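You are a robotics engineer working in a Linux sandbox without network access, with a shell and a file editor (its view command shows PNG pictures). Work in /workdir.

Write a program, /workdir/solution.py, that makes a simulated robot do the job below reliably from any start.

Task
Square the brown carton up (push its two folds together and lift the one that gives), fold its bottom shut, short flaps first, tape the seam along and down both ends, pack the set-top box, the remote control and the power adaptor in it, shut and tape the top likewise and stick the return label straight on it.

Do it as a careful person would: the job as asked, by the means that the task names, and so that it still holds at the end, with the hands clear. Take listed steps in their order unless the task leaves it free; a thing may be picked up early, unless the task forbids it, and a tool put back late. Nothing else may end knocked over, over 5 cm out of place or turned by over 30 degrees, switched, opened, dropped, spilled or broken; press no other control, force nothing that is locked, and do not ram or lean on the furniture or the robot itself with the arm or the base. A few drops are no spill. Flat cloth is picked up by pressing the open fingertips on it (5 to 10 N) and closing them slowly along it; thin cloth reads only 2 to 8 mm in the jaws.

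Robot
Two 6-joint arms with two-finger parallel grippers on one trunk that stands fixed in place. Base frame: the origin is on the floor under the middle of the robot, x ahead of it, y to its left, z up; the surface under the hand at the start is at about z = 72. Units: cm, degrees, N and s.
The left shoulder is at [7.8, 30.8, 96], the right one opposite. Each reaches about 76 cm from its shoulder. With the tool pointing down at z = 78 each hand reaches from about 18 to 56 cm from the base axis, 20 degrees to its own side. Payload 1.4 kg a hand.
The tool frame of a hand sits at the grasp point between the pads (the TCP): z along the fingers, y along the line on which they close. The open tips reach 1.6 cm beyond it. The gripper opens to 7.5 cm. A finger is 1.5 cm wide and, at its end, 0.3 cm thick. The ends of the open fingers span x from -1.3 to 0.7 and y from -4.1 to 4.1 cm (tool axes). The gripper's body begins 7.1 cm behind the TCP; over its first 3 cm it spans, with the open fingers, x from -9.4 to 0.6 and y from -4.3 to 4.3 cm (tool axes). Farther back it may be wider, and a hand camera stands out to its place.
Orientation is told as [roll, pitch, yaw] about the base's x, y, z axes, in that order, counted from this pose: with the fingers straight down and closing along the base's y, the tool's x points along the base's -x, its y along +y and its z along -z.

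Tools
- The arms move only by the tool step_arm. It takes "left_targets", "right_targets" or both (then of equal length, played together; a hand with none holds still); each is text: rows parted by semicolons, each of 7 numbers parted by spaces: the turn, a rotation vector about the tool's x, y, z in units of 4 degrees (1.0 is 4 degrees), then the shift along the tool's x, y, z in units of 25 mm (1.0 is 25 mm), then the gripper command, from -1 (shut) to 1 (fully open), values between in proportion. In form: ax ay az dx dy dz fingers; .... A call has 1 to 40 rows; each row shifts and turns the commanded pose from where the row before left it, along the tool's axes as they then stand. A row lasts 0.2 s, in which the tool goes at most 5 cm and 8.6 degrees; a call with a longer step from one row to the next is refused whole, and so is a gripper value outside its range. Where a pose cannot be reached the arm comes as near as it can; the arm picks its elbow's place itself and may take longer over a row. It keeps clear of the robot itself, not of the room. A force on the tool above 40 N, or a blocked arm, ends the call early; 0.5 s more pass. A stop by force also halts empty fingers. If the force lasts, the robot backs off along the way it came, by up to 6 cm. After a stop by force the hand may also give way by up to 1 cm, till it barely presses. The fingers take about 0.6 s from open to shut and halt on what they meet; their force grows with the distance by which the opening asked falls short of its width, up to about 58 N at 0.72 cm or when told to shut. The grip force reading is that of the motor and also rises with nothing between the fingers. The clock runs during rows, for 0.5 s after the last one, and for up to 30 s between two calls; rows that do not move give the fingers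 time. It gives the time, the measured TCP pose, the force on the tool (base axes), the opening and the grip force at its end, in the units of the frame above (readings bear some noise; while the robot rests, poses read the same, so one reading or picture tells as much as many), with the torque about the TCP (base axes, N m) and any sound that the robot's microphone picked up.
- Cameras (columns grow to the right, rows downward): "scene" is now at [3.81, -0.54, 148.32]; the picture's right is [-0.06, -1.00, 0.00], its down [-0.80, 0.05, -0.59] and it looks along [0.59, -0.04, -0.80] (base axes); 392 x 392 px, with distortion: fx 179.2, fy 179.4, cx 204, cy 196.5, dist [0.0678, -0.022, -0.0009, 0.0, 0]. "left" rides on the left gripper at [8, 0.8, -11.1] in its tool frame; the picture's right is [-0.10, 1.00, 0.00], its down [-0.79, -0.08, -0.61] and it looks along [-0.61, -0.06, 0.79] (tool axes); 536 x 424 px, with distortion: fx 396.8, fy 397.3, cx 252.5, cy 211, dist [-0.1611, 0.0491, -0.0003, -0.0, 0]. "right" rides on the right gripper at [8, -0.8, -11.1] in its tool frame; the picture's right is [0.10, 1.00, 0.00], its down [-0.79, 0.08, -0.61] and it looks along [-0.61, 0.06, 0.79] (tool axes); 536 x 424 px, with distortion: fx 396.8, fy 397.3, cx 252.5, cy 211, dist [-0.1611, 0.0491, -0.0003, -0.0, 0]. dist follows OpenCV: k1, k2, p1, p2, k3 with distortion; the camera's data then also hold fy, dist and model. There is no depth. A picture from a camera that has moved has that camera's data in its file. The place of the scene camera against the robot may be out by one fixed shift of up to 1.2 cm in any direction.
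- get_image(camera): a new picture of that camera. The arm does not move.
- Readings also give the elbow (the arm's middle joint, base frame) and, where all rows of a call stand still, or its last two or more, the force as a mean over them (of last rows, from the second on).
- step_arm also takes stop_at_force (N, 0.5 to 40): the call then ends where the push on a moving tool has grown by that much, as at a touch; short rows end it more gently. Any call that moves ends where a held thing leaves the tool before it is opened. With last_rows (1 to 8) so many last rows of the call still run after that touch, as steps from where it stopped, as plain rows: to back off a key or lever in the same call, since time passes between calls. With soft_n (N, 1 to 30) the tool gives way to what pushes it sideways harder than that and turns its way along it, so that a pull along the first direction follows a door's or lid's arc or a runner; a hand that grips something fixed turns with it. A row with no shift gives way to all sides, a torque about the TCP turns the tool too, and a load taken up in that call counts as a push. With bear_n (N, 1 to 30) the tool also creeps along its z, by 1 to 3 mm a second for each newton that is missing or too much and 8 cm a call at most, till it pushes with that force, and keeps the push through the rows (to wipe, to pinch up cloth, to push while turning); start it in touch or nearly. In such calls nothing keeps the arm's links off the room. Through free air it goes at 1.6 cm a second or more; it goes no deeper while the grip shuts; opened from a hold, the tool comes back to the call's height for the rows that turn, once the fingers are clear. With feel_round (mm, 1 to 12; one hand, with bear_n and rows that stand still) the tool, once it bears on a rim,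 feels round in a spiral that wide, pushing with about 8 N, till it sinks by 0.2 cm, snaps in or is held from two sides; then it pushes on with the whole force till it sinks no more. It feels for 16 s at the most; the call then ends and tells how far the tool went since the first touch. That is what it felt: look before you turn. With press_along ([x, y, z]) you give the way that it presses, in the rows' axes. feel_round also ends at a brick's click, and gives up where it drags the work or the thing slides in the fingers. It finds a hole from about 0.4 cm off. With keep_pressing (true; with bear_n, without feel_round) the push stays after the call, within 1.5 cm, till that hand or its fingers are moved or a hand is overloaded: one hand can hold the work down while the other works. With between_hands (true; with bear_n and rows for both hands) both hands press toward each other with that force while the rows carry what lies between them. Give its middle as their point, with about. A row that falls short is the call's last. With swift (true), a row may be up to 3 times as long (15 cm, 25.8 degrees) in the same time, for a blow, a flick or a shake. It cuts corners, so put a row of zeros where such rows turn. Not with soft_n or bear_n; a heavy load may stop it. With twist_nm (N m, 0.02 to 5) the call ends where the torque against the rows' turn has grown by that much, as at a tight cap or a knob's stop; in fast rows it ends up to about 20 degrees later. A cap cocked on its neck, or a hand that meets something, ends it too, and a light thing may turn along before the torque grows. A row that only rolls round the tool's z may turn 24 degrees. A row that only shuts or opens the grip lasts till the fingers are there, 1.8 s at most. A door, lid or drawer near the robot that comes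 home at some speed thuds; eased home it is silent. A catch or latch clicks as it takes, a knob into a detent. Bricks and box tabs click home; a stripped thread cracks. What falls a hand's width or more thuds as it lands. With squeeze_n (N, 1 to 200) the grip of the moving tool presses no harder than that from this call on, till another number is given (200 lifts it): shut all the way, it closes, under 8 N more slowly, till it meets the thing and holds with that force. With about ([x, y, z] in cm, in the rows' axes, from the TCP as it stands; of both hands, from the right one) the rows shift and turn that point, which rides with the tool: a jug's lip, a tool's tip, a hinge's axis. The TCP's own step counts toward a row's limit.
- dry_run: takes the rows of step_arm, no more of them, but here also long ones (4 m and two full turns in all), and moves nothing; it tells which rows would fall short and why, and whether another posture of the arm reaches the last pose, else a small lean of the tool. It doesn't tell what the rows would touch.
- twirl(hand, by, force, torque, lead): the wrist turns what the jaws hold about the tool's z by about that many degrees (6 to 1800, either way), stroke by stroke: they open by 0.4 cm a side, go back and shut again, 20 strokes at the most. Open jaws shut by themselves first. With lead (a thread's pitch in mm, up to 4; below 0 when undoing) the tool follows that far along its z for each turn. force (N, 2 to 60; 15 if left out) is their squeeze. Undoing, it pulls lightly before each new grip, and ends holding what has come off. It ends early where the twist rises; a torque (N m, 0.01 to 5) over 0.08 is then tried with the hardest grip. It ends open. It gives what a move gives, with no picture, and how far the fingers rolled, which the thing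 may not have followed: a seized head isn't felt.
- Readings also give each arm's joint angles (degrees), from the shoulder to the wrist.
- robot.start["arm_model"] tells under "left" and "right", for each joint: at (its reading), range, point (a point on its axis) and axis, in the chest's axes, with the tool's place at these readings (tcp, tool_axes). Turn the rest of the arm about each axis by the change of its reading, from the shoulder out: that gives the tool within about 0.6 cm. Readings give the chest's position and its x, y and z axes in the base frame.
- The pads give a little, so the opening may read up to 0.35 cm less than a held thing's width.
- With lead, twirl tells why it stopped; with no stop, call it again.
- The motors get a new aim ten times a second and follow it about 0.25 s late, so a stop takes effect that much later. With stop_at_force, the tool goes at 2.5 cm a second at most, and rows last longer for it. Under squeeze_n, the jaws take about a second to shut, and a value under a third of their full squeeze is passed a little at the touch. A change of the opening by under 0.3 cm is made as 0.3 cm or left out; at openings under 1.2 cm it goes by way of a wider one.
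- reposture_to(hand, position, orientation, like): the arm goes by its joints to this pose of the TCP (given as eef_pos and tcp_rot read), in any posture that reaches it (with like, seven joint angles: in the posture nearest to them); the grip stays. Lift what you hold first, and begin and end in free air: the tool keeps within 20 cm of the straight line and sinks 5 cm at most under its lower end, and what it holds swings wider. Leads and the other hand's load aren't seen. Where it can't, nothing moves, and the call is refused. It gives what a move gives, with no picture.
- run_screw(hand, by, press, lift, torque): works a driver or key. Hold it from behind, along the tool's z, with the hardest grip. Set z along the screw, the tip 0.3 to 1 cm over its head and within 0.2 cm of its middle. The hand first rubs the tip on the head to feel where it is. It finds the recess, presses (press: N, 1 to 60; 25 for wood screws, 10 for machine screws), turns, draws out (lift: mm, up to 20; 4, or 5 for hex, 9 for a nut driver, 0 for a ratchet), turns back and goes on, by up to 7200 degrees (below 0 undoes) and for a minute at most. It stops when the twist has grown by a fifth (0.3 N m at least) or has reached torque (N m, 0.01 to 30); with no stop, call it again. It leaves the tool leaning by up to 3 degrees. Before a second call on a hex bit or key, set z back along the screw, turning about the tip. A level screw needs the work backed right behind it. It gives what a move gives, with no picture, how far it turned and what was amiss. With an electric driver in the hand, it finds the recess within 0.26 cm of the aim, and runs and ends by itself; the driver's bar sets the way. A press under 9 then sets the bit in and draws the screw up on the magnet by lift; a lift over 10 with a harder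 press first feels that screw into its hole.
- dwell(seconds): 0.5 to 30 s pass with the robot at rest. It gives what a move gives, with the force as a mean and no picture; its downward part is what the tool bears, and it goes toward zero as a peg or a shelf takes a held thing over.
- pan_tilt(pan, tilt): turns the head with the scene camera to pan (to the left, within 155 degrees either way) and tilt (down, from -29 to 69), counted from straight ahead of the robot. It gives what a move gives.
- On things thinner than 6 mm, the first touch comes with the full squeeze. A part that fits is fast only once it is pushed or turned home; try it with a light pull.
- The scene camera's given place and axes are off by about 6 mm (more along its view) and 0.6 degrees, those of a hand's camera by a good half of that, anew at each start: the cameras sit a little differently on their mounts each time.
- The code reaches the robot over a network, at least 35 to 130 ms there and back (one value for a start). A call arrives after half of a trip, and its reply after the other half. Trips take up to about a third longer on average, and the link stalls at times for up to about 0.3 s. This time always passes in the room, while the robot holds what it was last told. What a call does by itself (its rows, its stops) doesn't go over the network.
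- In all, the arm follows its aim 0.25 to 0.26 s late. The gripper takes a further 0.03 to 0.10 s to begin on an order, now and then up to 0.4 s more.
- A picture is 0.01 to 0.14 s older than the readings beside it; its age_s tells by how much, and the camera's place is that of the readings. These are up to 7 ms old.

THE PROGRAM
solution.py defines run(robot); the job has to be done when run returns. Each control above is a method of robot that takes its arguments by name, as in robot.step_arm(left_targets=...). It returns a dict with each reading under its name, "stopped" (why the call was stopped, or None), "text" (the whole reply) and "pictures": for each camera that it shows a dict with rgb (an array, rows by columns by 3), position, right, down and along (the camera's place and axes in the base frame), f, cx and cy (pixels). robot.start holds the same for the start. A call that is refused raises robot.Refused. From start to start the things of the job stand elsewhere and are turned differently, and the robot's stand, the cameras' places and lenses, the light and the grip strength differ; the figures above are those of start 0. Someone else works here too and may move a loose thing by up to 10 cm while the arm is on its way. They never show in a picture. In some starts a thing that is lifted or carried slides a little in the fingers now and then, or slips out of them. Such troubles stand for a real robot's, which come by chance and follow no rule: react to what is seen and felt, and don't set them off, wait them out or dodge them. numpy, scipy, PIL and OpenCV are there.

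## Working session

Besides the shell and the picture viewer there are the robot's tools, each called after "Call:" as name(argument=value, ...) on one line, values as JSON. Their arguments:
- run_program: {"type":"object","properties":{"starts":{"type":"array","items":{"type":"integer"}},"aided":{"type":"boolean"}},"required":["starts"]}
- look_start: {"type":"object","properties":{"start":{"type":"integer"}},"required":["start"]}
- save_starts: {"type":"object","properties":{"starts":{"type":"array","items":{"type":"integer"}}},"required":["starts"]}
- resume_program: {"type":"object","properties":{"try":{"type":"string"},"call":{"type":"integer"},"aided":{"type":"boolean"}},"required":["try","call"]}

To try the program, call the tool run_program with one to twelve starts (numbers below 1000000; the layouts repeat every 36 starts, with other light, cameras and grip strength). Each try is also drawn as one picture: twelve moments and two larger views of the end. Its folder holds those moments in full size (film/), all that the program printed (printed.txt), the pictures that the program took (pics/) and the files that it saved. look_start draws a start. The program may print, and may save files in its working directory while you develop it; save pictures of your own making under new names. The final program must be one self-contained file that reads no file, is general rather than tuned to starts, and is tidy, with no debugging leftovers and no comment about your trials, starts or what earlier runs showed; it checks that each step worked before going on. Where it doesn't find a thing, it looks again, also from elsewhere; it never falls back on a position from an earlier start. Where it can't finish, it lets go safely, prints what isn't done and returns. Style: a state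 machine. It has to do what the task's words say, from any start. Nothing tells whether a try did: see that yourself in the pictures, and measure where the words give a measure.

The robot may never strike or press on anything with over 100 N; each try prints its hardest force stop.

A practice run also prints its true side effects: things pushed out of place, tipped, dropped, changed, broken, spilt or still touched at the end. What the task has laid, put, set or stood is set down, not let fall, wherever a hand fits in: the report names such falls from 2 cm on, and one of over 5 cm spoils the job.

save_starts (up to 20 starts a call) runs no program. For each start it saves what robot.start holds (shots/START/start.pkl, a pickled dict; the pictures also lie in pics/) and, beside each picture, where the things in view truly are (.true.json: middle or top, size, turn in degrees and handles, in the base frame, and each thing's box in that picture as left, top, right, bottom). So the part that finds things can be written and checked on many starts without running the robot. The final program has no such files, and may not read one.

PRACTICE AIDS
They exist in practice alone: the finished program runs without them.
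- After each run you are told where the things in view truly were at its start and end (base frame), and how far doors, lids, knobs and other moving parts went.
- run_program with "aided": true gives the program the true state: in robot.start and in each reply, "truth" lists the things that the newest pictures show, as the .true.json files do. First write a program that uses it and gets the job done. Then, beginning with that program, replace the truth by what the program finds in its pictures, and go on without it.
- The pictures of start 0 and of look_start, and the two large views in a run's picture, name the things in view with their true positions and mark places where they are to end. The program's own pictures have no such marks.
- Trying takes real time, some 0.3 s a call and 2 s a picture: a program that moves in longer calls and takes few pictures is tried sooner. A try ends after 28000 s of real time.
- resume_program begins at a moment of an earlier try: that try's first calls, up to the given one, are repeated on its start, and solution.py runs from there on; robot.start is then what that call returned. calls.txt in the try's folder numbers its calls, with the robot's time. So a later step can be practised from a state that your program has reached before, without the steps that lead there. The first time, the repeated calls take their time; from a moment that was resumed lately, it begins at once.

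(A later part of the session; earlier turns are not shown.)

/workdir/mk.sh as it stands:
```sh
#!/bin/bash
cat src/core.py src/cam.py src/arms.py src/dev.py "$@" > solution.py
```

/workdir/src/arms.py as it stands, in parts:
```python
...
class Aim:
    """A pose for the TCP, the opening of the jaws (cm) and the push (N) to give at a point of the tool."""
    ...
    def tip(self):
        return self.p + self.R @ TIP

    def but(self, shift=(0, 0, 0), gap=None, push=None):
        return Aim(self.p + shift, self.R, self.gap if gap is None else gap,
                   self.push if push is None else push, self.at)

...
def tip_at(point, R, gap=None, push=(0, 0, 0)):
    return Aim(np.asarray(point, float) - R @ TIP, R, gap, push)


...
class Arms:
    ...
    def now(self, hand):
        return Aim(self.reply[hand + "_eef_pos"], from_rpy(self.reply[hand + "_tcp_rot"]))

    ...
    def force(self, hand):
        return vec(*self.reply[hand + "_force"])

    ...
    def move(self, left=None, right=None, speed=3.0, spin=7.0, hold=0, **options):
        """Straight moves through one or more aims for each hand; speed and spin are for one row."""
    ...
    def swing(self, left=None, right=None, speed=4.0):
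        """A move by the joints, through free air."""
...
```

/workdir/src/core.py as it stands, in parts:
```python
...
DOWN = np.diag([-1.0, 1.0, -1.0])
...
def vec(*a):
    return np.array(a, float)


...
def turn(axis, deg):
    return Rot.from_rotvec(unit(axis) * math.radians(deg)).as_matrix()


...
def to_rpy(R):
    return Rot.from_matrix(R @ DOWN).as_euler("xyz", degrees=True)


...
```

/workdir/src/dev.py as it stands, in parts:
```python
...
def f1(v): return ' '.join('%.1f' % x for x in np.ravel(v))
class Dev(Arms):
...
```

View /workdir/v/a.png

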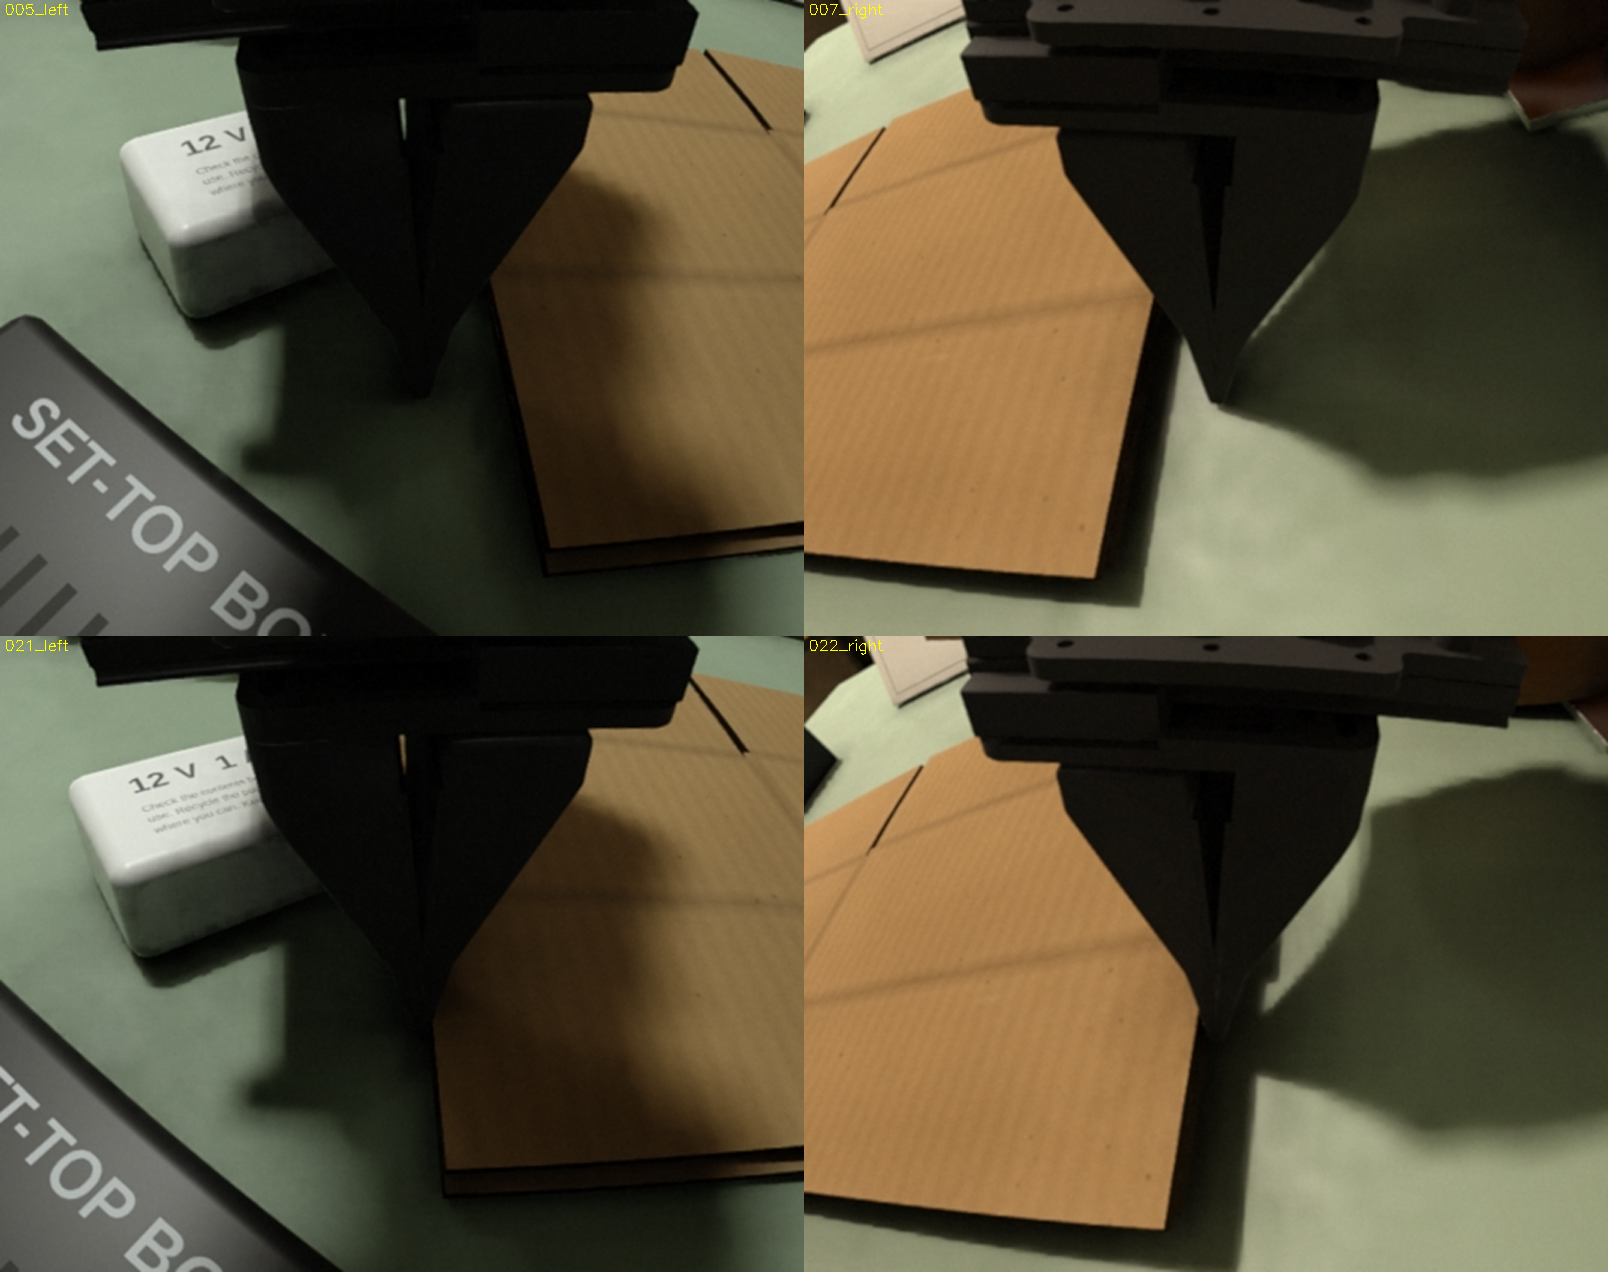

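View /workdir/runs/015_start4/film.png

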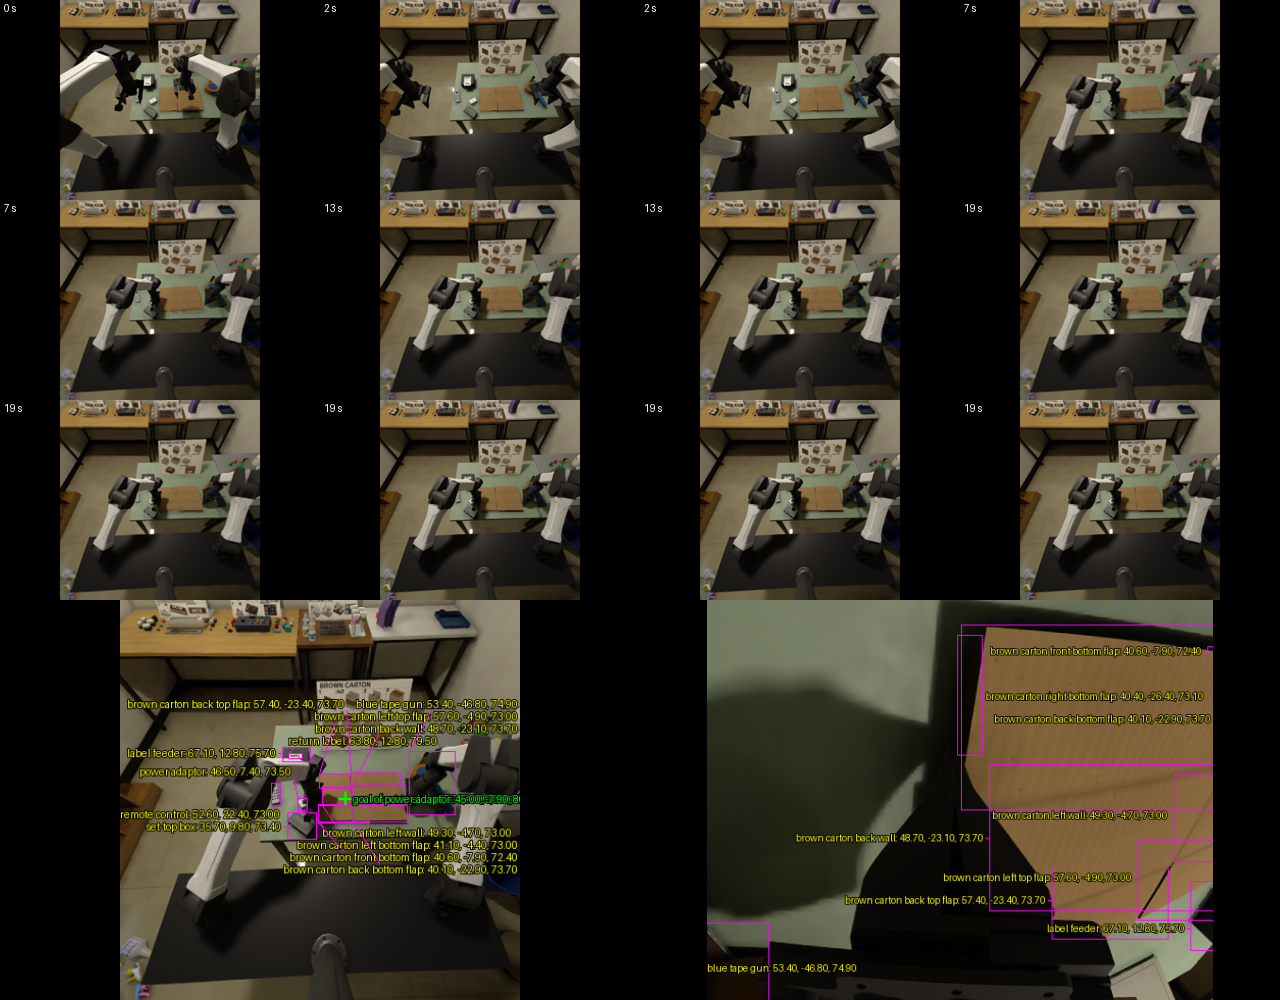

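```bash
cd /workdir && for r in 008 009 010 011 012 013; do echo == $r; cut -c1-170 runs/${r}_*/printed.txt | head -48; done
```

```text
== 008
t4.5 left cmd [42.98  8.31 98.71] err [-0.28  0.14  0.04] rot [0.66 0.48 0.55] F [-1.6, -0.9, 1.4] open 7.5 ff 0.0 mg 34
t4.5 right cmd [ 40. -15.  90.] err [-0.47 -0.23  0.23] rot [0.1 0.4 0.2] F [-5.5, -2.4, -0.8] open 0.0 ff 43.8 mg 21
(array([ 39.53, -15.23,  90.23]), array([[-1.  , -0.  , -0.01],
       [-0.  ,  1.  ,  0.  ],
       [ 0.01,  0.  , -1.  ]]))
t8.2 right cmd [ 43. -15.  90.] err [-0.1  -0.18  0.08] rot [ 0.1 -0.3 -0.6] F [-6.3, -3.8, -1.4] open 0.0 ff 43.7 mg 20
(array([ 42.9 , -15.18,  90.08]), array([[-0.01, -1.  ,  0.01],
       [-1.  ,  0.01,  0.  ],
       [-0.  , -0.01, -1.  ]]))
t12.3 left cmd [48.7   5.42 86.31] err [0.09 0.04 0.44] rot [-0.4 -0.6 -0.3] F [-10.0, 3.0, -0.4] open 0.0 ff 44.4 mg 26
t12.3 right cmd [ 48.7  -37.8   86.39] err [-0.06 -0.09  0.3 ] rot [-0.5 -0.6  0.2] F [-9.9, 4.4, -2.3] open 0.0 ff 43.9 mg -1
t13.9 left cmd [48.7   5.42 75.31] err [ 0.48 -0.01  0.91] rot [-0.4 -0.8 -0.1] F [-0.7, 0.6, 1.6] open 0.0 ff 44.6 mg 34
t13.9 right cmd [ 48.7  -37.8   75.39] err [ 0.57 -0.25  0.88] rot [-0.8  -1.1   0.09] F [0.1, -0.4, 0.8] open 0.0 ff 44.7 mg 15
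t15.0 left cmd [48.7   5.42 74.31] err [ 0.42 -0.01  0.88] rot [-0.4 -0.7 -0.1] F [0.2, 0.4, 2.1] open 0.0 ff 44.2 mg 34
t15.0 right cmd [ 48.7  -37.8   74.39] err [ 0.38 -0.21  0.74] rot [-0.7 -0.8 -0. ] F [-2.8, 0.3, 2.8] open 0.0 ff 44.1 mg 15
t16.0 left cmd [48.7   5.42 73.31] err [ 0.38 -0.07  0.89] rot [-0.4 -0.8 -0.2] F [0.5, 0.1, 1.2] open 0.0 ff 43.9 mg 34
t16.0 right cmd [ 48.7  -37.8   73.39] err [ 0.44 -0.09  1.65] rot [-0.4 -0.9 -0. ] F [-3.0, 1.2, 4.4] open 0.0 ff 44.4 mg 15
t17.0 left cmd [48.7   5.42 72.81] err [0.34 0.   0.81] rot [-0.4 -0.7 -0.1] F [0.0, 0.6, 1.0] open 0.0 ff 44.5 mg 34
t17.0 right cmd [ 48.7  -37.8   72.89] err [0.38 0.14 1.99] rot [ 0.5 -0.9 -0.2] F [-5.9, 2.4, 5.9] open 0.0 ff 44.3 mg 15
t17.9 left cmd [48.7   5.42 72.31] err [ 0.35 -0.03  1.06] rot [-0.5 -0.8 -0.1] F [-1.9, 0.7, 3.7] open 0.0 ff 44.6 mg 34
t17.9 right cmd [ 48.7  -37.8   72.39] err [0.3  0.56 2.2 ] rot [ 1.7  -0.6  -0.19] F [-6.5, 3.0, 5.9] open 0.0 ff 44.5 mg 15
t18.9 left cmd [48.7   5.42 71.81] err [ 0.35 -0.04  1.54] rot [-0.6 -0.8 -0.1] F [-4.4, 2.4, 5.2] open 0.0 ff 44.1 mg 34
t18.9 right cmd [ 48.7  -37.8   71.89] err [0.32 0.55 2.69] rot [ 1.7  -0.6  -0.29] F [-9.3, 2.8, 8.2] open 0.0 ff 44.3 mg 15
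t19.9 left cmd [48.7   5.42 72.91] err [ 0.34 -0.07  0.49] rot [-0.6 -0.8 -0.1] F [0.7, -0.5, 2.0] open 0.0 ff 44.7 mg 34
t19.9 right cmd [ 48.7  -37.8   72.99] err [0.28 0.56 1.63] rot [ 1.7  -0.6  -0.29] F [-0.1, -0.1, 5.0] open 0.0 ff 43.9 mg 15
   CARTON c[49.0, -8.7, 72.2] y-90.0 t0 in[44.8, -8.7, 79.8] kb=0 kt=0 kw=178 fb=0 ft=0 lb=0 lt=0 lw=2 
t21.6 left cmd [48.7   3.52 73.11] err [0.15 0.21 0.46] rot [-0.3 -0.5 -0.1] F [-6.4, 2.2, 3.1] open 0.0 ff 44.4 mg 31
t21.6 right cmd [ 48.7  -35.8   73.19] err [0.24 0.13 0.7 ] rot [ 1.4  -0.6  -0.39] F [4.7, -1.9, 1.1] open 0.0 ff 44.4 mg 19
   CARTON c[49.0, -8.7, 72.2] y-90.0 t0 in[44.8, -8.7, 79.8] kb=0 kt=0 kw=178 fb=0 ft=0 lb=0 lt=0 lw=2 
t22.6 right cmd [ 48.7  -34.8   73.19] err [ 0.31 -0.56  0.64] rot [ 0.5 -0.6 -0.9] F [6.4, -5.1, 2.5] open 0.0 ff 44.5 mg 22
   CARTON c[49.0, -8.7, 72.2] y-90.0 t0 in[44.8, -8.7, 79.8] kb=0 kt=0 kw=178 fb=0 ft=0 lb=0 lt=0 lw=2 
t23.6 right cmd [ 48.7  -34.75  74.32] err [-0.04 -0.2  -0.46] rot [ 0.4  0.1 -0.5] F [6.8, -3.9, -1.8] open 0.0 ff 44.5 mg 22
   CARTON c[49.0, -8.7, 72.2] y-90.0 t0 in[44.8, -8.7, 79.8] kb=0 kt=0 kw=178 fb=0 ft=0 lb=0 lt=0 lw=2 
t24.6 right cmd [ 48.7  -34.58  75.44] err [ 0.08 -0.09 -0.71] rot [ 0.3 -0.1 -0.3] F [1.0, 0.0, -1.6] open 0.0 ff 44.7 mg 22
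   CARTON c[49.0, -8.3, 72.2] y-90.0 t0 in[44.8, -8.3, 79.8] kb=0 kt=0 kw=178 fb=0 ft=0 lb=0 lt=0 lw=2 
t25.8 right cmd [ 48.7  -33.94  77.63] err [ 0.04 -0.16 -0.75] rot [ 0.3  0.1 -0.2] F [1.7, -0.9, -1.7] open 0.0 ff 44.4 mg 22
   CARTON c[49.0, -8.3, 72.2] y-90.0 t0 in[44.8, -8.3, 79.8] kb=0 kt=0 kw=178 fb=0 ft=0 lb=0 lt=0 lw=2 
t27.5 right cmd [ 48.7  -32.21  80.64] err [ 0.13 -0.21 -0.56] rot [-0.  -0.1 -0.3] F [8.0, -2.5, -1.4] open 0.0 ff 44.3 mg 20
   CARTON c[49.0, -8.3, 72.2] y-90.0 t0 in[44.8, -8.3, 79.8] kb=0 kt=0 kw=178 fb=0 ft=0 lb=0 lt=0 lw=2 
t29.1 right cmd [ 48.7  -29.69  83.14] err [ 0.17 -0.18 -0.7 ] rot [-0.3 -0.1 -0.1] F [7.0, -1.0, -1.1] open 0.0 ff 44.3 mg 19
   CARTON c[49.0, -8.3, 72.2] y-90.0 t0 in[44.8, -8.3, 79.8] kb=0 kt=0 kw=178 fb=0 ft=0 lb=0 lt=0 lw=2 
t30.8 right cmd [ 48.7  -26.54  84.97] err [ 0.03 -0.34 -0.64] rot [-0.5  0.2 -0.2] F [3.8, -1.4, -0.7] open 0.0 ff 44.5 mg 20
   CARTON c[49.0, -8.3, 72.2] y-90.0 t0 in[44.8, -8.3, 79.8] kb=0 kt=0 kw=178 fb=0 ft=0 lb=0 lt=0 lw=2 
t32.3 right cmd [ 48.7  -22.98  85.99] err [-0.15 -0.43 -0.72] rot [-0.7   1.   -0.19] F [4.4, -1.3, -1.7] open 0.0 ff 44.9 mg 22
   CARTON c[49.0, -8.3, 72.2] y-90.0 t0 in[44.8, -8.3, 79.8] kb=0 kt=0 kw=178 fb=0 ft=0 lb=0 lt=0 lw=2 
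t33.7 right cmd [ 48.7  -20.5   86.19] err [-0.07 -0.38 -0.59] rot [-0.7  0.7 -0.2] F [7.0, -1.3, -0.9] open 0.0 ff 44.0 mg 24
   CARTON c[49.0, -8.3, 72.2] y-90.0 t0 in[44.8, -8.3, 79.8] kb=0 kt=0 kw=178 fb=0 ft=0 lb=0 lt=0 lw=2 
t35.2 right cmd [ 48.7  -18.02  85.99] err [-0.06 -0.32 -0.49] rot [-0.6  0.6 -0.2] F [5.2, -0.1, -0.1] open 0.0 ff 43.8 mg 26
== 009
   C c[39.0, -3.7, 72.2] y-90.0 t0 kb=0 kt=0 kw=178 fb=0 ft=0 lb=0 lt=0 lw=2 
t3 L tip[39.4 9.1 82.5] e[0.4 -0.2 0.5] r[0.4 -0.7 0.2] F[0.9 0.0 2.7] o0.0 m54
t3 R tip[39.2 -31.9 82.6] e[0.2 -0.2 0.6] r[-0.9 -0.4 -0.2] F[0.2 0.2 2.4] o0.0 m35
t4 L tip[39.4 9.1 72.7] e[0.4 -0.2 2.2] r[-1.9 0.2 0.4] F[-3.7 4.2 11.2] o0.0 m54
t4 R tip[39.6 -31.8 72.2] e[0.6 -0.1 1.7] r[-0.0 -1.0 -0.3] F[-1.8 0.7 10.5] o0.0 m55
t7 L tip[39.7 7.7 72.7] e[0.7 2.9 1.8] r[2.4 1.5 2.8] F[-3.1 14.8 16.2] o0.0 m56
t7 R tip[40.0 -28.9 71.9] e[1.0 -2.1 0.6] r[-3.6 -1.8 -0.5] F[4.1 -7.4 4.7] o0.0 m58
   C c[39.0, -2.9, 72.2] y-90.0 t0 kb=0 kt=0 kw=178 fb=0 ft=0 lb=0 lt=0 lw=2 
t8 R tip[39.4 -28.9 72.1] e[0.4 -2.1 -1.0] r[-4.0 -0.6 -0.2] F[1.9 -6.5 -2.9] o0.0 m55
   C c[38.8, -2.9, 72.2] y-91.0 t0 kb=0 kt=0 kw=178 fb=0 ft=0 lb=0 lt=0 lw=2 
t9 R tip[39.3 -28.9 73.3] e[0.3 -2.1 -0.9] r[-4.2 -0.6 -0.1] F[2.4 -4.8 -1.8] o0.0 m54
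   C c[38.8, -2.9, 72.6] y-91.0 t2 kb=0 kt=0 kw=178 fb=0 ft=0 lb=0 lt=0 lw=2 
t10 R tip[39.1 -28.7 75.6] e[0.1 -2.3 -0.8] r[-4.7 -0.5 0.2] F[-0.2 -7.2 -1.9] o0.0 m50
   C c[38.7, -2.9, 73.2] y-91.0 t6 kb=0 kt=0 kw=178 fb=0 ft=0 lb=0 lt=0 lw=2 
t12 R tip[39.2 -28.2 78.4] e[0.2 -3.3 -1.0] r[-6.5 -0.5 0.2] F[-0.1 -8.1 -1.0] o0.0 m45
   C c[38.8, -2.8, 74.1] y-91.0 t10 kb=0 kt=0 kw=178 fb=0 ft=0 lb=0 lt=0 lw=2 
t14 R tip[39.2 -27.5 80.8] e[0.2 -4.9 -1.1] r[-10.1 -0.7 0.1] F[-0.4 -13.6 0.1] o0.0 m42
   C c[38.7, -2.6, 74.8] y-91.0 t14 kb=0 kt=0 kw=178 fb=0 ft=0 lb=0 lt=0 lw=2 
t15 R tip[39.2 -26.8 82.8] e[0.2 -7.1 -0.9] r[-15.0 -0.7 0.0] F[-0.3 -18.1 2.6] o0.0 m40
   C c[38.7, -2.4, 75.4] y-91.0 t17 kb=0 kt=0 kw=178 fb=0 ft=0 lb=0 lt=0 lw=2 
t17 R tip[39.1 -26.2 83.9] e[0.1 -9.8 -0.8] r[-21.1 -0.5 0.0] F[-2.2 -24.0 4.8] o0.0 m40
   C c[38.7, -2.3, 75.7] y-91.0 t19 kb=0 kt=0 kw=178 fb=0 ft=0 lb=0 lt=0 lw=2 
t18 R tip[38.8 -25.8 84.6] e[-0.2 -11.6 -0.3] r[-25.4 -0.1 0.4] F[-1.4 -26.7 6.8] o0.0 m40
   C c[38.6, -2.3, 75.9] y-92.0 t20 kb=0 kt=0 kw=178 fb=0 ft=0 lb=0 lt=0 lw=2 
STOP stopped in row 4 (right hand): the arm was blocked (hand on something outside); the commanded pose is now the measured one []
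t20 R tip[38.8 -22.4 84.8] e[0.0 0.0 0.0] r[0.0 0.0 0.0] F[1.6 -0.6 0.3] o0.0 m32
   C c[38.7, -3.0, 73.0] y-91.0 t4 kb=0 kt=0 kw=125 fb=1 ft=1 lb=0 lt=0 lw=55 
   C c[38.4, -1.7, 72.2] y-91.0 t0 kb=0 kt=0 kw=156 fb=1 ft=1 lb=0 lt=0 lw=24 rb=-0 
   C c[38.4, -1.7, 72.2] y-91.0 t0 kb=0 kt=0 kw=156 fb=1 ft=1 lb=0 lt=0 lw=24 rb=-0 
== 010
variant 35 5 1.0
  1 L 8.1 72.8 -35.1 8.8 10.6 | R -29.2 71.9 5.8 -1.2 0.9 (2.0, 0)
  2.5 L 7.8 72.8 -35.0 11.4 12.2 | R -29.0 73.2 6.1 -4.5 -1.6 (2.0, 2)
  4 L 7.7 72.8 -34.6 15.4 16.5 | R -28.9 73.2 6.3 -6.7 -1.3 (2.0, 2)
  5.5 L 7.6 72.7 -34.4 20.8 18.9 | R -28.8 73.2 6.5 -11.2 0.0 (2.0, 2)
  7 L 7.1 72.7 -33.8 19.2 19.4 | R -29.1 73.1 5.9 -15.2 0.2 (2.0, 2)
  8.5 L 7.0 72.7 -33.6 25.4 21.2 | R -29.1 73.0 5.8 -19.1 1.4 (6.0, 0)
variant 35 5 3.0
  1 L 8.4 72.8 -34.9 11.1 11.7 | R -29.1 71.9 5.5 -0.9 1.6 (2.0, 0)
  2.5 L 8.1 72.8 -34.8 13.3 13.6 | R -28.5 75.2 6.8 -2.9 -2.0 (2.0, 5)
  4 L 8.0 72.8 -34.6 15.9 14.6 | R -28.4 75.3 6.9 -5.2 -0.7 (2.0, 5)
  5.5 L 8.0 72.7 -33.8 19.5 18.0 | R -28.3 75.3 7.0 -10.2 -1.6 (2.0, 5)
  7 L 7.9 72.7 -33.0 23.8 20.3 | R -28.2 75.2 7.2 -13.6 0.2 (2.0, 5)
  8.5 L 7.4 72.7 -33.0 24.4 22.7 | R -28.6 75.0 6.4 -17.3 1.9 (2.0, 5)
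variant 15 5 2
  1 L 8.2 72.4 -14.0 4.1 6.9 | R -28.7 72.0 6.0 -0.7 2.3 (2.0, 0)
  2.5 L 8.1 72.3 -13.6 8.4 6.5 | R -28.5 74.1 6.3 -4.5 -2.1 (2.0, 3)
  4 L 8.0 72.3 -13.4 10.3 8.7 | R -28.4 74.1 6.5 -7.4 -0.4 (2.0, 3)
  5.5 L 8.0 72.3 -12.6 12.1 10.3 | R -28.3 74.1 6.6 -11.9 0.2 (2.0, 3)
  7 L 7.9 72.3 -11.5 12.4 10.4 | R -28.2 74.1 6.7 -14.1 1.0 (2.0, 3)
  8.5 L 7.8 72.3 -10.8 16.2 11.7 | R -28.1 74.0 6.9 -16.3 1.2 (2.0, 3)
variant 35 35 2
STOP stopped in row 5 (left hand): the force on the tool passed its limit at 40 N (the readings are from after the stop); the commanded pose is now the measured one []
  1 L 9.0 72.8 -34.8 1.2 2.5 | R -28.2 72.7 37.3 0.3 0.7 (2.0, 1)
STOP stopped in row 4 (right hand): the force on the tool passed its limit at 40 N (the readings are from after the stop); the commanded pose is now the measured one []
variant 35 -5 2
  1 L 10.0 72.7 -35.3 10.3 11.3 | R -28.2 71.9 -4.9 -3.0 4.4 (2.0, 0)
  2.5 L 9.8 72.7 -34.3 12.7 14.0 | R -27.0 74.3 -3.2 -1.8 -4.3 (2.0, 3)
  4 L 9.8 72.7 -34.0 17.4 16.6 | R -26.8 74.4 -3.0 -5.9 -1.6 (2.0, 4)
  5.5 L 9.7 72.7 -33.3 22.3 20.6 | R -26.8 74.4 -2.9 -9.5 -1.2 (2.0, 4)
  7 L 9.6 72.7 -32.2 23.6 22.5 | R -26.7 74.4 -2.8 -14.0 -0.6 (2.0, 4)
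  8.5 L 8.9 72.7 -32.0 25.7 23.3 | R -27.0 74.4 -3.9 -17.8 2.2 (11.2, 0)
   C c[39.4, -1.7, 72.2] y-92.0 t0 kb=0 kt=0 kw=178 fb=0 ft=0 lb=0 lt=0 lw=2 
== 011
== 012
   C c[39.0, -3.7, 72.2] y-90.0 t0 kb=0 kt=0 kw=178 fb=0 ft=0 lb=0 lt=0 lw=2 
t2 L tip[39.0 9.4 78.0] e[0.0 0.1 -0.0] r[0.3 0.1 -0.1] F[0.0 0.3 2.4] o0.00 m54
t2 R tip[38.9 -31.8 78.1] e[-0.1 -0.1 0.1] r[-0.4 0.2 -0.2] F[0.4 0.5 2.8] o0.00 m46
t2 L tip[39.0 9.4 78.0] e[0.0 0.1 -0.0] r[0.3 0.1 -0.1] F[0.0 0.3 2.4] o0.00 m54
t2 R tip[38.9 -31.8 78.1] e[-0.1 -0.1 0.1] r[-0.4 0.2 -0.2] F[0.4 0.5 2.8] o0.00 m46
t4 L tip[38.5 9.6 72.7] e[-0.5 0.3 0.4] r[0.1 1.1 -0.0] F[-4.4 2.4 8.8] o0.00 m54
t4 R tip[38.4 -31.9 71.9] e[-0.6 -0.2 -0.3] r[-0.1 0.5 0.1] F[-0.2 0.9 4.8] o0.00 m57
t6 L tip[38.8 8.2 72.8] e[-0.2 0.9 0.5] r[0.3 1.8 1.1] F[-2.7 11.9 9.7] o0.00 m55
t6 R tip[38.6 -28.5 72.0] e[-0.4 1.5 -0.2] r[3.9 0.4 -0.1] F[3.6 -4.9 -0.4] o0.00 m57
8 12 38.8 8.1 72.9 -3.9 17.0 9.1 | 38.7 -28.2 74.2 -0.8 -11.9 -1.6   C c[39.1, -2.4, 72.8] y-90.0 t3 kb=0 kt=0 kw=178 fb=0 ft=0 lb=0 lt=0 lw=2 
8 17 38.7 7.9 72.9 -5.2 20.1 9.4 | 38.8 -28.0 74.3 0.4 -14.8 -1.3   C c[39.1, -2.4, 72.8] y-90.0 t3 kb=0 kt=0 kw=178 fb=0 ft=0 lb=0 lt=0 lw=2 
8 20 38.7 7.9 73.0 1.6 21.7 5.9 | 38.9 -27.9 74.4 4.5 -18.6 -1.8   C c[39.2, -2.4, 72.9] y-90.0 t3 kb=0 kt=0 kw=178 fb=0 ft=0 lb=0 lt=0 lw=2 
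20 14 38.8 8.0 72.9 -1.6 17.6 9.5 | 39.0 -27.8 77.2 -2.5 -13.6 -1.8   C c[39.2, -2.3, 73.7] y-90.0 t8 kb=0 kt=0 kw=178 fb=0 ft=0 lb=0 lt=0 lw=2 
35 10 38.8 8.1 72.9 -0.3 14.3 8.9 | 38.7 -27.2 80.4 -0.6 -13.3 0.5   C c[39.1, -2.2, 74.6] y-90.0 t13 kb=0 kt=0 kw=178 fb=0 ft=0 lb=0 lt=0 lw=2 
50 8 38.8 8.2 72.8 -1.1 11.9 9.5 | 38.6 -26.4 82.9 -0.5 -14.2 1.8   C c[39.0, -2.0, 75.4] y-90.0 t17 kb=0 kt=0 kw=178 fb=0 ft=0 lb=0 lt=0 lw=2 
65 6 38.9 8.3 72.8 -1.3 11.2 10.4 | 38.4 -25.8 84.5 3.0 -18.5 3.6   C c[39.0, -1.8, 75.9] y-91.0 t20 kb=0 kt=0 kw=178 fb=0 ft=0 lb=0 lt=0 lw=2 
80 5 38.9 8.4 72.8 0.2 8.8 10.6 | 38.6 -25.4 84.9 -1.9 -24.4 5.6   C c[39.0, -1.7, 76.0] y-90.0 t20 kb=0 kt=0 kw=178 fb=0 ft=0 lb=0 lt=0 lw=2 
95 4 38.9 8.9 72.9 1.5 10.2 11.2 | 38.6 -25.0 84.3 0.4 -29.3 10.6   C c[39.1, -1.4, 75.8] y-91.0 t19 kb=0 kt=0 kw=178 fb=0 ft=0 lb=0 lt=0 lw=2 
110 3 39.7 10.9 72.9 -2.0 20.2 18.5 | 37.8 -23.5 82.2 -1.0 -30.8 9.8   C c[39.4, 0.4, 75.2] y-93.0 t16 kb=0 kt=0 kw=178 fb=0 ft=0 lb=0 lt=0 lw=2 
STOP stopped in row 1 (right hand): the arm was blocked; the commanded pose is now the measured one []
122 3 39.6 11.1 73.0 1.0 2.5 2.8 | 37.2 -24.6 82.3 0.8 0.5 0.6   C c[39.2, -0.2, 72.2] y-94.0 t0 kb=0 kt=0 kw=178 fb=-0 ft=-0 lb=0 lt=0 lw=2 
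   C c[39.2, -0.2, 72.2] y-94.0 t0 kb=0 kt=0 kw=178 fb=-0 ft=-0 lb=0 lt=0 lw=2 
   C c[39.2, -0.2, 72.2] y-94.0 t0 kb=0 kt=0 kw=178 fb=-0 ft=-0 lb=0 lt=0 lw=2 
== 013
variant 0 25 -6.5
  4 L 7.6 72.1 -0.2 6.4 5.9 | R -28.7 72.4 28.3 -2.7 -2.9 (2.0, 0)
STOP stopped in row 3 (left hand): the arm was blocked (hand on something outside); the commanded pose is now the measured one []
  24 L 8.0 72.2 2.0 0.9 -0.2 | R -29.2 74.8 26.3 -1.6 0.4 (2.0, 0)
variant 35 5 0
  4 L 7.0 75.2 -39.1 8.6 21.2 | R -27.0 72.2 11.0 -1.3 -1.0 (2.0, -1)
  24 L -0.7 76.8 -55.5 1.2 -0.8 | R -17.9 77.9 31.7 -0.6 -0.9 (2.0, -1)
variant 0 15 0
  4 L 12.3 72.7 -2.0 6.8 6.4 | R -24.0 72.4 18.5 -6.4 1.0 (2.0, -1)
  24 L 11.6 72.7 -2.8 22.8 6.2 | R -23.3 75.6 19.3 -23.8 -0.2 (2.0, -1)
variant 12 12 0
  4 L 12.3 73.5 -14.8 7.6 12.9 | R -23.8 72.3 15.0 -5.8 0.8 (2.0, 0)
  24 L 0.3 76.7 -39.8 1.6 1.1 | R -20.7 76.6 20.4 -17.8 0.3 (2.0, 6)
variant 48 0 0
  4 L 15.0 73.4 -54.1 11.2 7.2 | R -20.7 72.7 1.5 -7.7 0.9 (2.0, -1)
  12 L 14.6 73.3 -53.9 15.7 4.9 | R -20.4 75.4 1.9 -12.6 -0.1 (12.3, -1)
STOP None ["right hand out of reach, approached as far as the arm can: row 5 (row 5: the arm would meet the robot's body; short by 1.0 cm and 0.0 degrees)"]
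variant 0 0 -6.5
STOP None ["right hand out of reach, approached as far as the arm can: row 1 (row 1: the arm would meet the robot's body; short by 1.2 cm and 1.0 degrees)"]
  4 L 17.4 74.3 -1.7 4.4 32.4 | R -20.2 73.9 2.3 -0.5 1.8 (2.0, 0)
STOP stopped in row 3 (left hand): the force on the tool passed its limit at 44 N (the readings are from after the stop); the commanded pose is now the measured one []
STOP None ["right hand out of reach, approached as far as the arm can: row 1 (row 1: the arm would meet the robot's body; short by 1.2 cm and 2.0 degrees)"]
   C c[38.4, 4.3, 72.2] y-104.0 t0 kb=0 kt=0 kw=178 fb=0 ft=0 lb=-0 lt=-0 lw=2 rb=0 rw=2 
```

```bash
cd /workdir && cat > ex/e4.py <<'EOF'
def lw(d):
    T = d.T(); t = T['brown carton left wall']['now'] if 'brown carton left wall' in T else 180 - T['brown carton back wall']['now']
    return t, T['brown carton']['tilt'] if 'brown carton' in T else -1
def run(robot):
    d = Dev(robot)
    d.swing(Aim((30, 35, 97), DOWN), Aim((30, -35, 97), DOWN))
    for tl, tr, lift in ((30, -12, 1.5), (22, -12, 1.5), (38, -12, 1.5), (30, -20, 1.5), (30, -4, 1.0), (30, -12, 0.5)):
        T = d.T('scene'); c = vec(*T['brown carton left wall']['centre']); yaw = T['brown carton inside']['yaw']; u = turn(Z, yaw) @ X; v = np.cross(Z, u)
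        c = c + 3.5 * u; c[2] = 72.0
        RL = turn(Z, yaw + 90) @ turn(X, -tl) @ DOWN; RR = turn(Z, yaw + 90) @ turn(X, tr) @ DOWN
        up = [tip_at(c - 12.6 * u + 4 * Z, RL, 0), tip_at(c + 28.5 * u + 4 * Z, RR, 0)]
        d.move([up[0].but(3 * Z), up[0]], [up[1].but(3 * Z), up[1]])
        d.move(up[0].but(-4 * Z, push=-2 * Z), up[1].but(-4 * Z, push=-1 * Z), speed=1)
        zl = d.now('left').tip[2] - 72; zr = d.now('right').tip[2] - 72
        f = lambda h: f1(np.r_[(d.now(h).tip - c) @ u, d.now(h).tip[2], to_rpy(d.now(h).R)[0], d.force(h) @ u, d.force(h)[2]])
        for F in (2, 4, 6, 8, 10, 12, 14, 16, 18, 20, 22):
            d.move(tip_at(c - 11.5 * u + zl * Z, RL, push=F * u - 3 * Z), tip_at(c + 26.5 * u + (zr if F < 5 else zr + lift) * Z, RR, push=-F * u), speed=0.7, hold=1)
            if lw(d)[0] > 3 or d.reply['stopped']: break
        print((tl, tr, lift), f1([zl, zr]), F, 'L', f('left'), '| R', f('right'), lw(d))
        d.move([d.aim['left'].but(push=(0, 0, 0)), up[0].but(-3.5 * Z), up[0]], [d.aim['right'].but(-lift * Z, push=(0, 0, 0)), up[1].but(-3.5 * Z), up[1]], speed=1)
EOF
./mk.sh ex/e4.py
```

```text
(no output)
```

Call:
run_program(starts=[17,12], aided=true)

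```text
start 17: the program ran to its end; ended at 100 s after 80 calls; force stops 0; side effects: none; picture: runs/016_start17/film.png
truly, at the start (base frame, cm): brown carton middle [42.0, -24.9, 72.2], turned -75.0 degrees; set-top box middle [36.2, -6.5, 73.4], turned 13.0 degrees; brown carton inside top [37.9, -26.0, 79.8], turned -75.0 degrees; remote control middle [35.9, 4.8, 73.0], turned 16.0 degrees; power adaptor middle [52.2, -3.4, 73.5], turned -176.0 degrees; return label middle [61.9, 1.9, 79.5], turned -93.0 degrees; brown carton left bottom flap middle [33.1, -23.6, 72.8], turned to 0.0 degrees (shut 90.0, open 0.0); brown carton front bottom flap middle [33.6, -27.1, 72.2], turned to 0.0 degrees (shut 90.0, open 0.0); brown carton left wall middle [41.1, -21.5, 72.8], turned to 2.0 degrees (shut 90.0, open 0.0); brown carton left top flap middle [49.1, -19.4, 72.8], turned to 0.0 degrees (shut 90.0, open 0.0); brown carton back bottom flap middle [37.4, -41.6, 73.1], turned to 0.0 degrees (shut 90.0, open 0.0); brown carton front top flap middle [50.3, -22.7, 72.2], turned to 0.0 degrees (shut 90.0, open 0.0); brown carton back wall middle [45.8, -39.4, 73.1], turned to 178.0 degrees (shut 90.0, open 0.0); brown carton back top flap middle [54.1, -37.2, 73.1], turned to 0.0 degrees (shut 90.0, open 0.0)
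truly, at the end (base frame, cm): set-top box middle [35.8, -5.2, 73.4], turned 13.0 degrees; brown carton inside top [37.0, -22.3, 79.8], turned -77.0 degrees; remote control middle [35.9, 4.8, 73.0], turned 16.0 degrees; return label middle [61.9, 1.9, 79.5], turned -93.0 degrees; brown carton left wall middle [40.4, -17.9, 72.8], turned to 2.0 degrees (shut 90.0, open 0.0); brown carton right bottom flap middle [37.2, -41.2, 72.4], turned to 0.0 degrees (shut 90.0, open 0.0); brown carton left bottom flap middle [32.3, -19.7, 72.8], turned to 0.0 degrees (shut 90.0, open 0.0); brown carton back wall middle [44.5, -36.0, 73.1], turned to 178.0 degrees (shut 90.0, open 0.0); brown carton left top flap middle [48.4, -16.1, 72.8], turned to 0.0 degrees (shut 90.0, open 0.0); brown carton back bottom flap middle [36.0, -37.9, 73.1], turned to 0.0 degrees (shut 90.0, open 0.0); brown carton front bottom flap middle [32.7, -23.3, 72.2], turned to 0.1 degrees (shut 90.0, open 0.0); brown carton back top flap middle [52.9, -34.0, 73.1], turned to 0.0 degrees (shut 90.0, open 0.0); blue tape gun middle [48.9, -64.5, 74.9], turned 11.0 degrees; label feeder middle [65.2, 1.7, 75.7], turned -93.0 degrees; carton leaflet middle [78.3, -29.6, 85.3], turned -80.0 degrees
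truly, parts that move: brown carton left bottom flap turns from 90 (shut) to 0 (open) degrees: 0 at the start, 0 to 0 on the way, 0 at the end; brown carton front bottom flap turns from 90 (shut) to 0 (open) degrees: 0 at the start, 0 to 0.2 on the way, 0.1 at the end; brown carton left wall turns from 90 (shut) to 0 (open) degrees: 2 at the start, 2 to 8.6 on the way, 2 at the end; brown carton left top flap turns from 90 (shut) to 0 (open) degrees: 0 at the start, 0 to 0 on the way, 0 at the end; brown carton back bottom flap turns from 90 (shut) to 0 (open) degrees: 0 at the start, 0 to 0 on the way, 0 at the end; brown carton front top flap turns from 90 (shut) to 0 (open) degrees: 0 at the start, 0 to 0 on the way, 0 at the end; brown carton back wall turns from 90 (shut) to 0 (open) degrees: 178 at the start, 171.4 to 178 on the way, 178 at the end; brown carton back top flap turns from 90 (shut) to 0 (open) degrees: 0 at the start, 0 to 0 on the way, 0 at the end
(30, -12, 1.5) 0.4 0.1 18 L -10.8 73.0 -30.8 -20.3 5.2 | R 25.4 73.7 -10.4 19.0 -0.2 (8.6, 0)
STOP stopped in row 2 (left hand): the arm was blocked (hand on something outside); the commanded pose is now the measured one []
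(22, -12, 1.5) 0.3 0.1 18 L -11.4 72.5 -21.4 0.1 -1.0 | R 26.2 73.7 -12.7 -0.1 0.2 (2.0, 0)
(38, -12, 1.5) 1.0 0.1 18 L -11.0 73.0 -38.4 -19.6 2.6 | R 25.2 73.6 -9.2 19.4 -0.9 (7.9, 0)
(30, -20, 1.5) 0.6 0.1 16 L -11.0 72.8 -30.8 -17.4 4.1 | R 25.4 73.7 -17.7 16.8 -0.5 (8.5, 0)
(30, -4, 1.0) 1.0 -0.0 20 L -10.7 73.0 -31.3 -18.7 3.6 | R 25.1 73.0 -0.8 19.8 -0.5 (5.8, 0)
(30, -12, 0.5) 1.0 0.1 20 L -10.7 73.0 -31.1 -20.9 3.6 | R 25.4 72.8 -9.5 19.4 -0.6 (5.1, 0)

start 12: the program ran to its end; ended at 118 s after 91 calls; force stops 0; side effects: rt box on the floor; rt remote on the floor; rt adaptor on the floor; picture: runs/016_start12/film.png
truly, at the start (base frame, cm): brown carton middle [51.2, -15.3, 72.2], turned -94.0 degrees; set-top box middle [43.9, 4.3, 73.4], turned -4.0 degrees; brown carton inside top [47.0, -15.0, 79.8], turned -94.0 degrees; remote control middle [59.4, 18.3, 73.0], turned -175.0 degrees; power adaptor middle [55.0, 10.1, 73.5], turned 98.0 degrees; return label middle [75.0, 5.4, 79.5], turned -79.0 degrees; brown carton left bottom flap middle [43.2, -11.2, 72.8], turned to 0.0 degrees (shut 90.0, open 0.0); brown carton front bottom flap middle [42.6, -14.7, 72.2], turned to 0.0 degrees (shut 90.0, open 0.0); brown carton back bottom flap middle [41.7, -29.7, 73.1], turned to 0.0 degrees (shut 90.0, open 0.0); brown carton left wall middle [51.5, -11.8, 72.8], turned to 2.0 degrees (shut 90.0, open 0.0); brown carton back wall middle [50.3, -30.2, 73.1], turned to 178.0 degrees (shut 90.0, open 0.0); brown carton left top flap middle [59.7, -12.3, 72.8], turned to 0.0 degrees (shut 90.0, open 0.0); brown carton front top flap middle [59.9, -15.8, 72.2], turned to 0.0 degrees (shut 90.0, open 0.0); brown carton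 back top flap middle [58.9, -30.8, 73.1], turned to 0.0 degrees (shut 90.0, open 0.0)
truly, at the end (base frame, cm): set-top box middle [40.0, 47.7, 1.4], turned -132.0 degrees; brown carton inside top [46.2, 12.6, 79.8], turned -89.0 degrees; remote control middle [75.3, 59.4, 1.0], turned 94.0 degrees; power adaptor middle [2.4, 91.8, 2.1], turned -26.0 degrees; return label middle [75.0, 5.4, 79.5], turned -79.0 degrees; brown carton left wall middle [50.3, 16.1, 72.8], turned to 2.0 degrees (shut 90.0, open 0.0); brown carton right wall middle [50.6, -5.9, 72.4], turned to 2.0 degrees (shut 90.0, open 0.0); brown carton left bottom flap middle [42.1, 16.0, 72.8], turned to 0.0 degrees (shut 90.0, open 0.0); brown carton right bottom flap middle [42.3, -6.0, 72.4], turned to -0.0 degrees (shut 90.0, open 0.0); brown carton left top flap middle [58.6, 16.2, 72.8], turned to 0.0 degrees (shut 90.0, open 0.0); brown carton back wall middle [50.5, -2.4, 73.1], turned to 178.0 degrees (shut 90.0, open 0.0); brown carton back bottom flap middle [41.9, -2.5, 73.1], turned to 0.0 degrees (shut 90.0, open 0.0); brown carton front bottom flap middle [41.7, 12.5, 72.2], turned to 0.1 degrees (shut 90.0, open 0.0); brown carton back top flap middle [59.2, -2.3, 73.1], turned to 0.0 degrees (shut 90.0, open 0.0); label feeder middle [78.2, 6.0, 75.7], turned -79.0 degrees; blue tape gun middle [64.2, -51.8, 74.9], turned -2.0 degrees
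truly, parts that move: brown carton left bottom flap turns from 90 (shut) to 0 (open) degrees: 0 at the start, 0 to 0 on the way, 0 at the end; brown carton front bottom flap turns from 90 (shut) to 0 (open) degrees: 0 at the start, 0 to 0.1 on the way, 0.1 at the end; brown carton back bottom flap turns from 90 (shut) to 0 (open) degrees: 0 at the start, 0 to 0 on the way, 0 at the end; brown carton left wall turns from 90 (shut) to 0 (open) degrees: 2 at the start, 2 to 6.9 on the way, 2 at the end; brown carton back wall turns from 90 (shut) to 0 (open) degrees: 178 at the start, 173.1 to 178 on the way, 178 at the end; brown carton left top flap turns from 90 (shut) to 0 (open) degrees: 0 at the start, 0 to 0 on the way, 0 at the end; brown carton front top flap turns from 90 (shut) to 0 (open) degrees: 0 at the start, 0 to 0 on the way, 0 at the end; brown carton back top flap turns from 90 (shut) to 0 (open) degrees: 0 at the start, 0 to 0 on the way, 0 at the end
(30, -12, 1.5) -0.2 -0.1 22 L -12.2 71.0 -30.9 -21.7 8.8 | R 23.9 73.2 -7.7 18.8 1.3 (6.9, 0)
(22, -12, 1.5) 0.4 -0.1 22 L -11.9 72.1 -22.8 -25.0 7.6 | R 23.8 73.3 -8.0 18.0 -0.2 (2.0, 2)
(38, -12, 1.5) 2.3 -0.1 22 L -2.0 78.3 -52.0 0.5 -1.3 | R 14.5 73.1 8.2 0.5 -2.4 (2.0, 0)
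['heard: thud']
['heard: thud, thud, thud']
(30, -20, 1.5) 2.4 -0.1 22 L -1.5 78.4 -46.8 0.5 -0.8 | R 13.9 73.1 1.8 1.1 -1.3 (2.0, 0)
(30, -4, 1.0) -0.6 -0.0 22 L -10.3 70.7 -31.2 -19.2 2.4 | R 24.7 73.3 -1.0 21.4 -0.8 (2.0, 2)
STOP stopped in row 2 (right hand): the arm was blocked (hand on something outside); the commanded pose is now the measured one []
(30, -12, 0.5) -0.6 -0.0 22 L -11.0 70.4 -28.6 -0.1 -0.2 | R 25.5 73.2 -12.4 0.3 -0.3 (2.0, 0)
```

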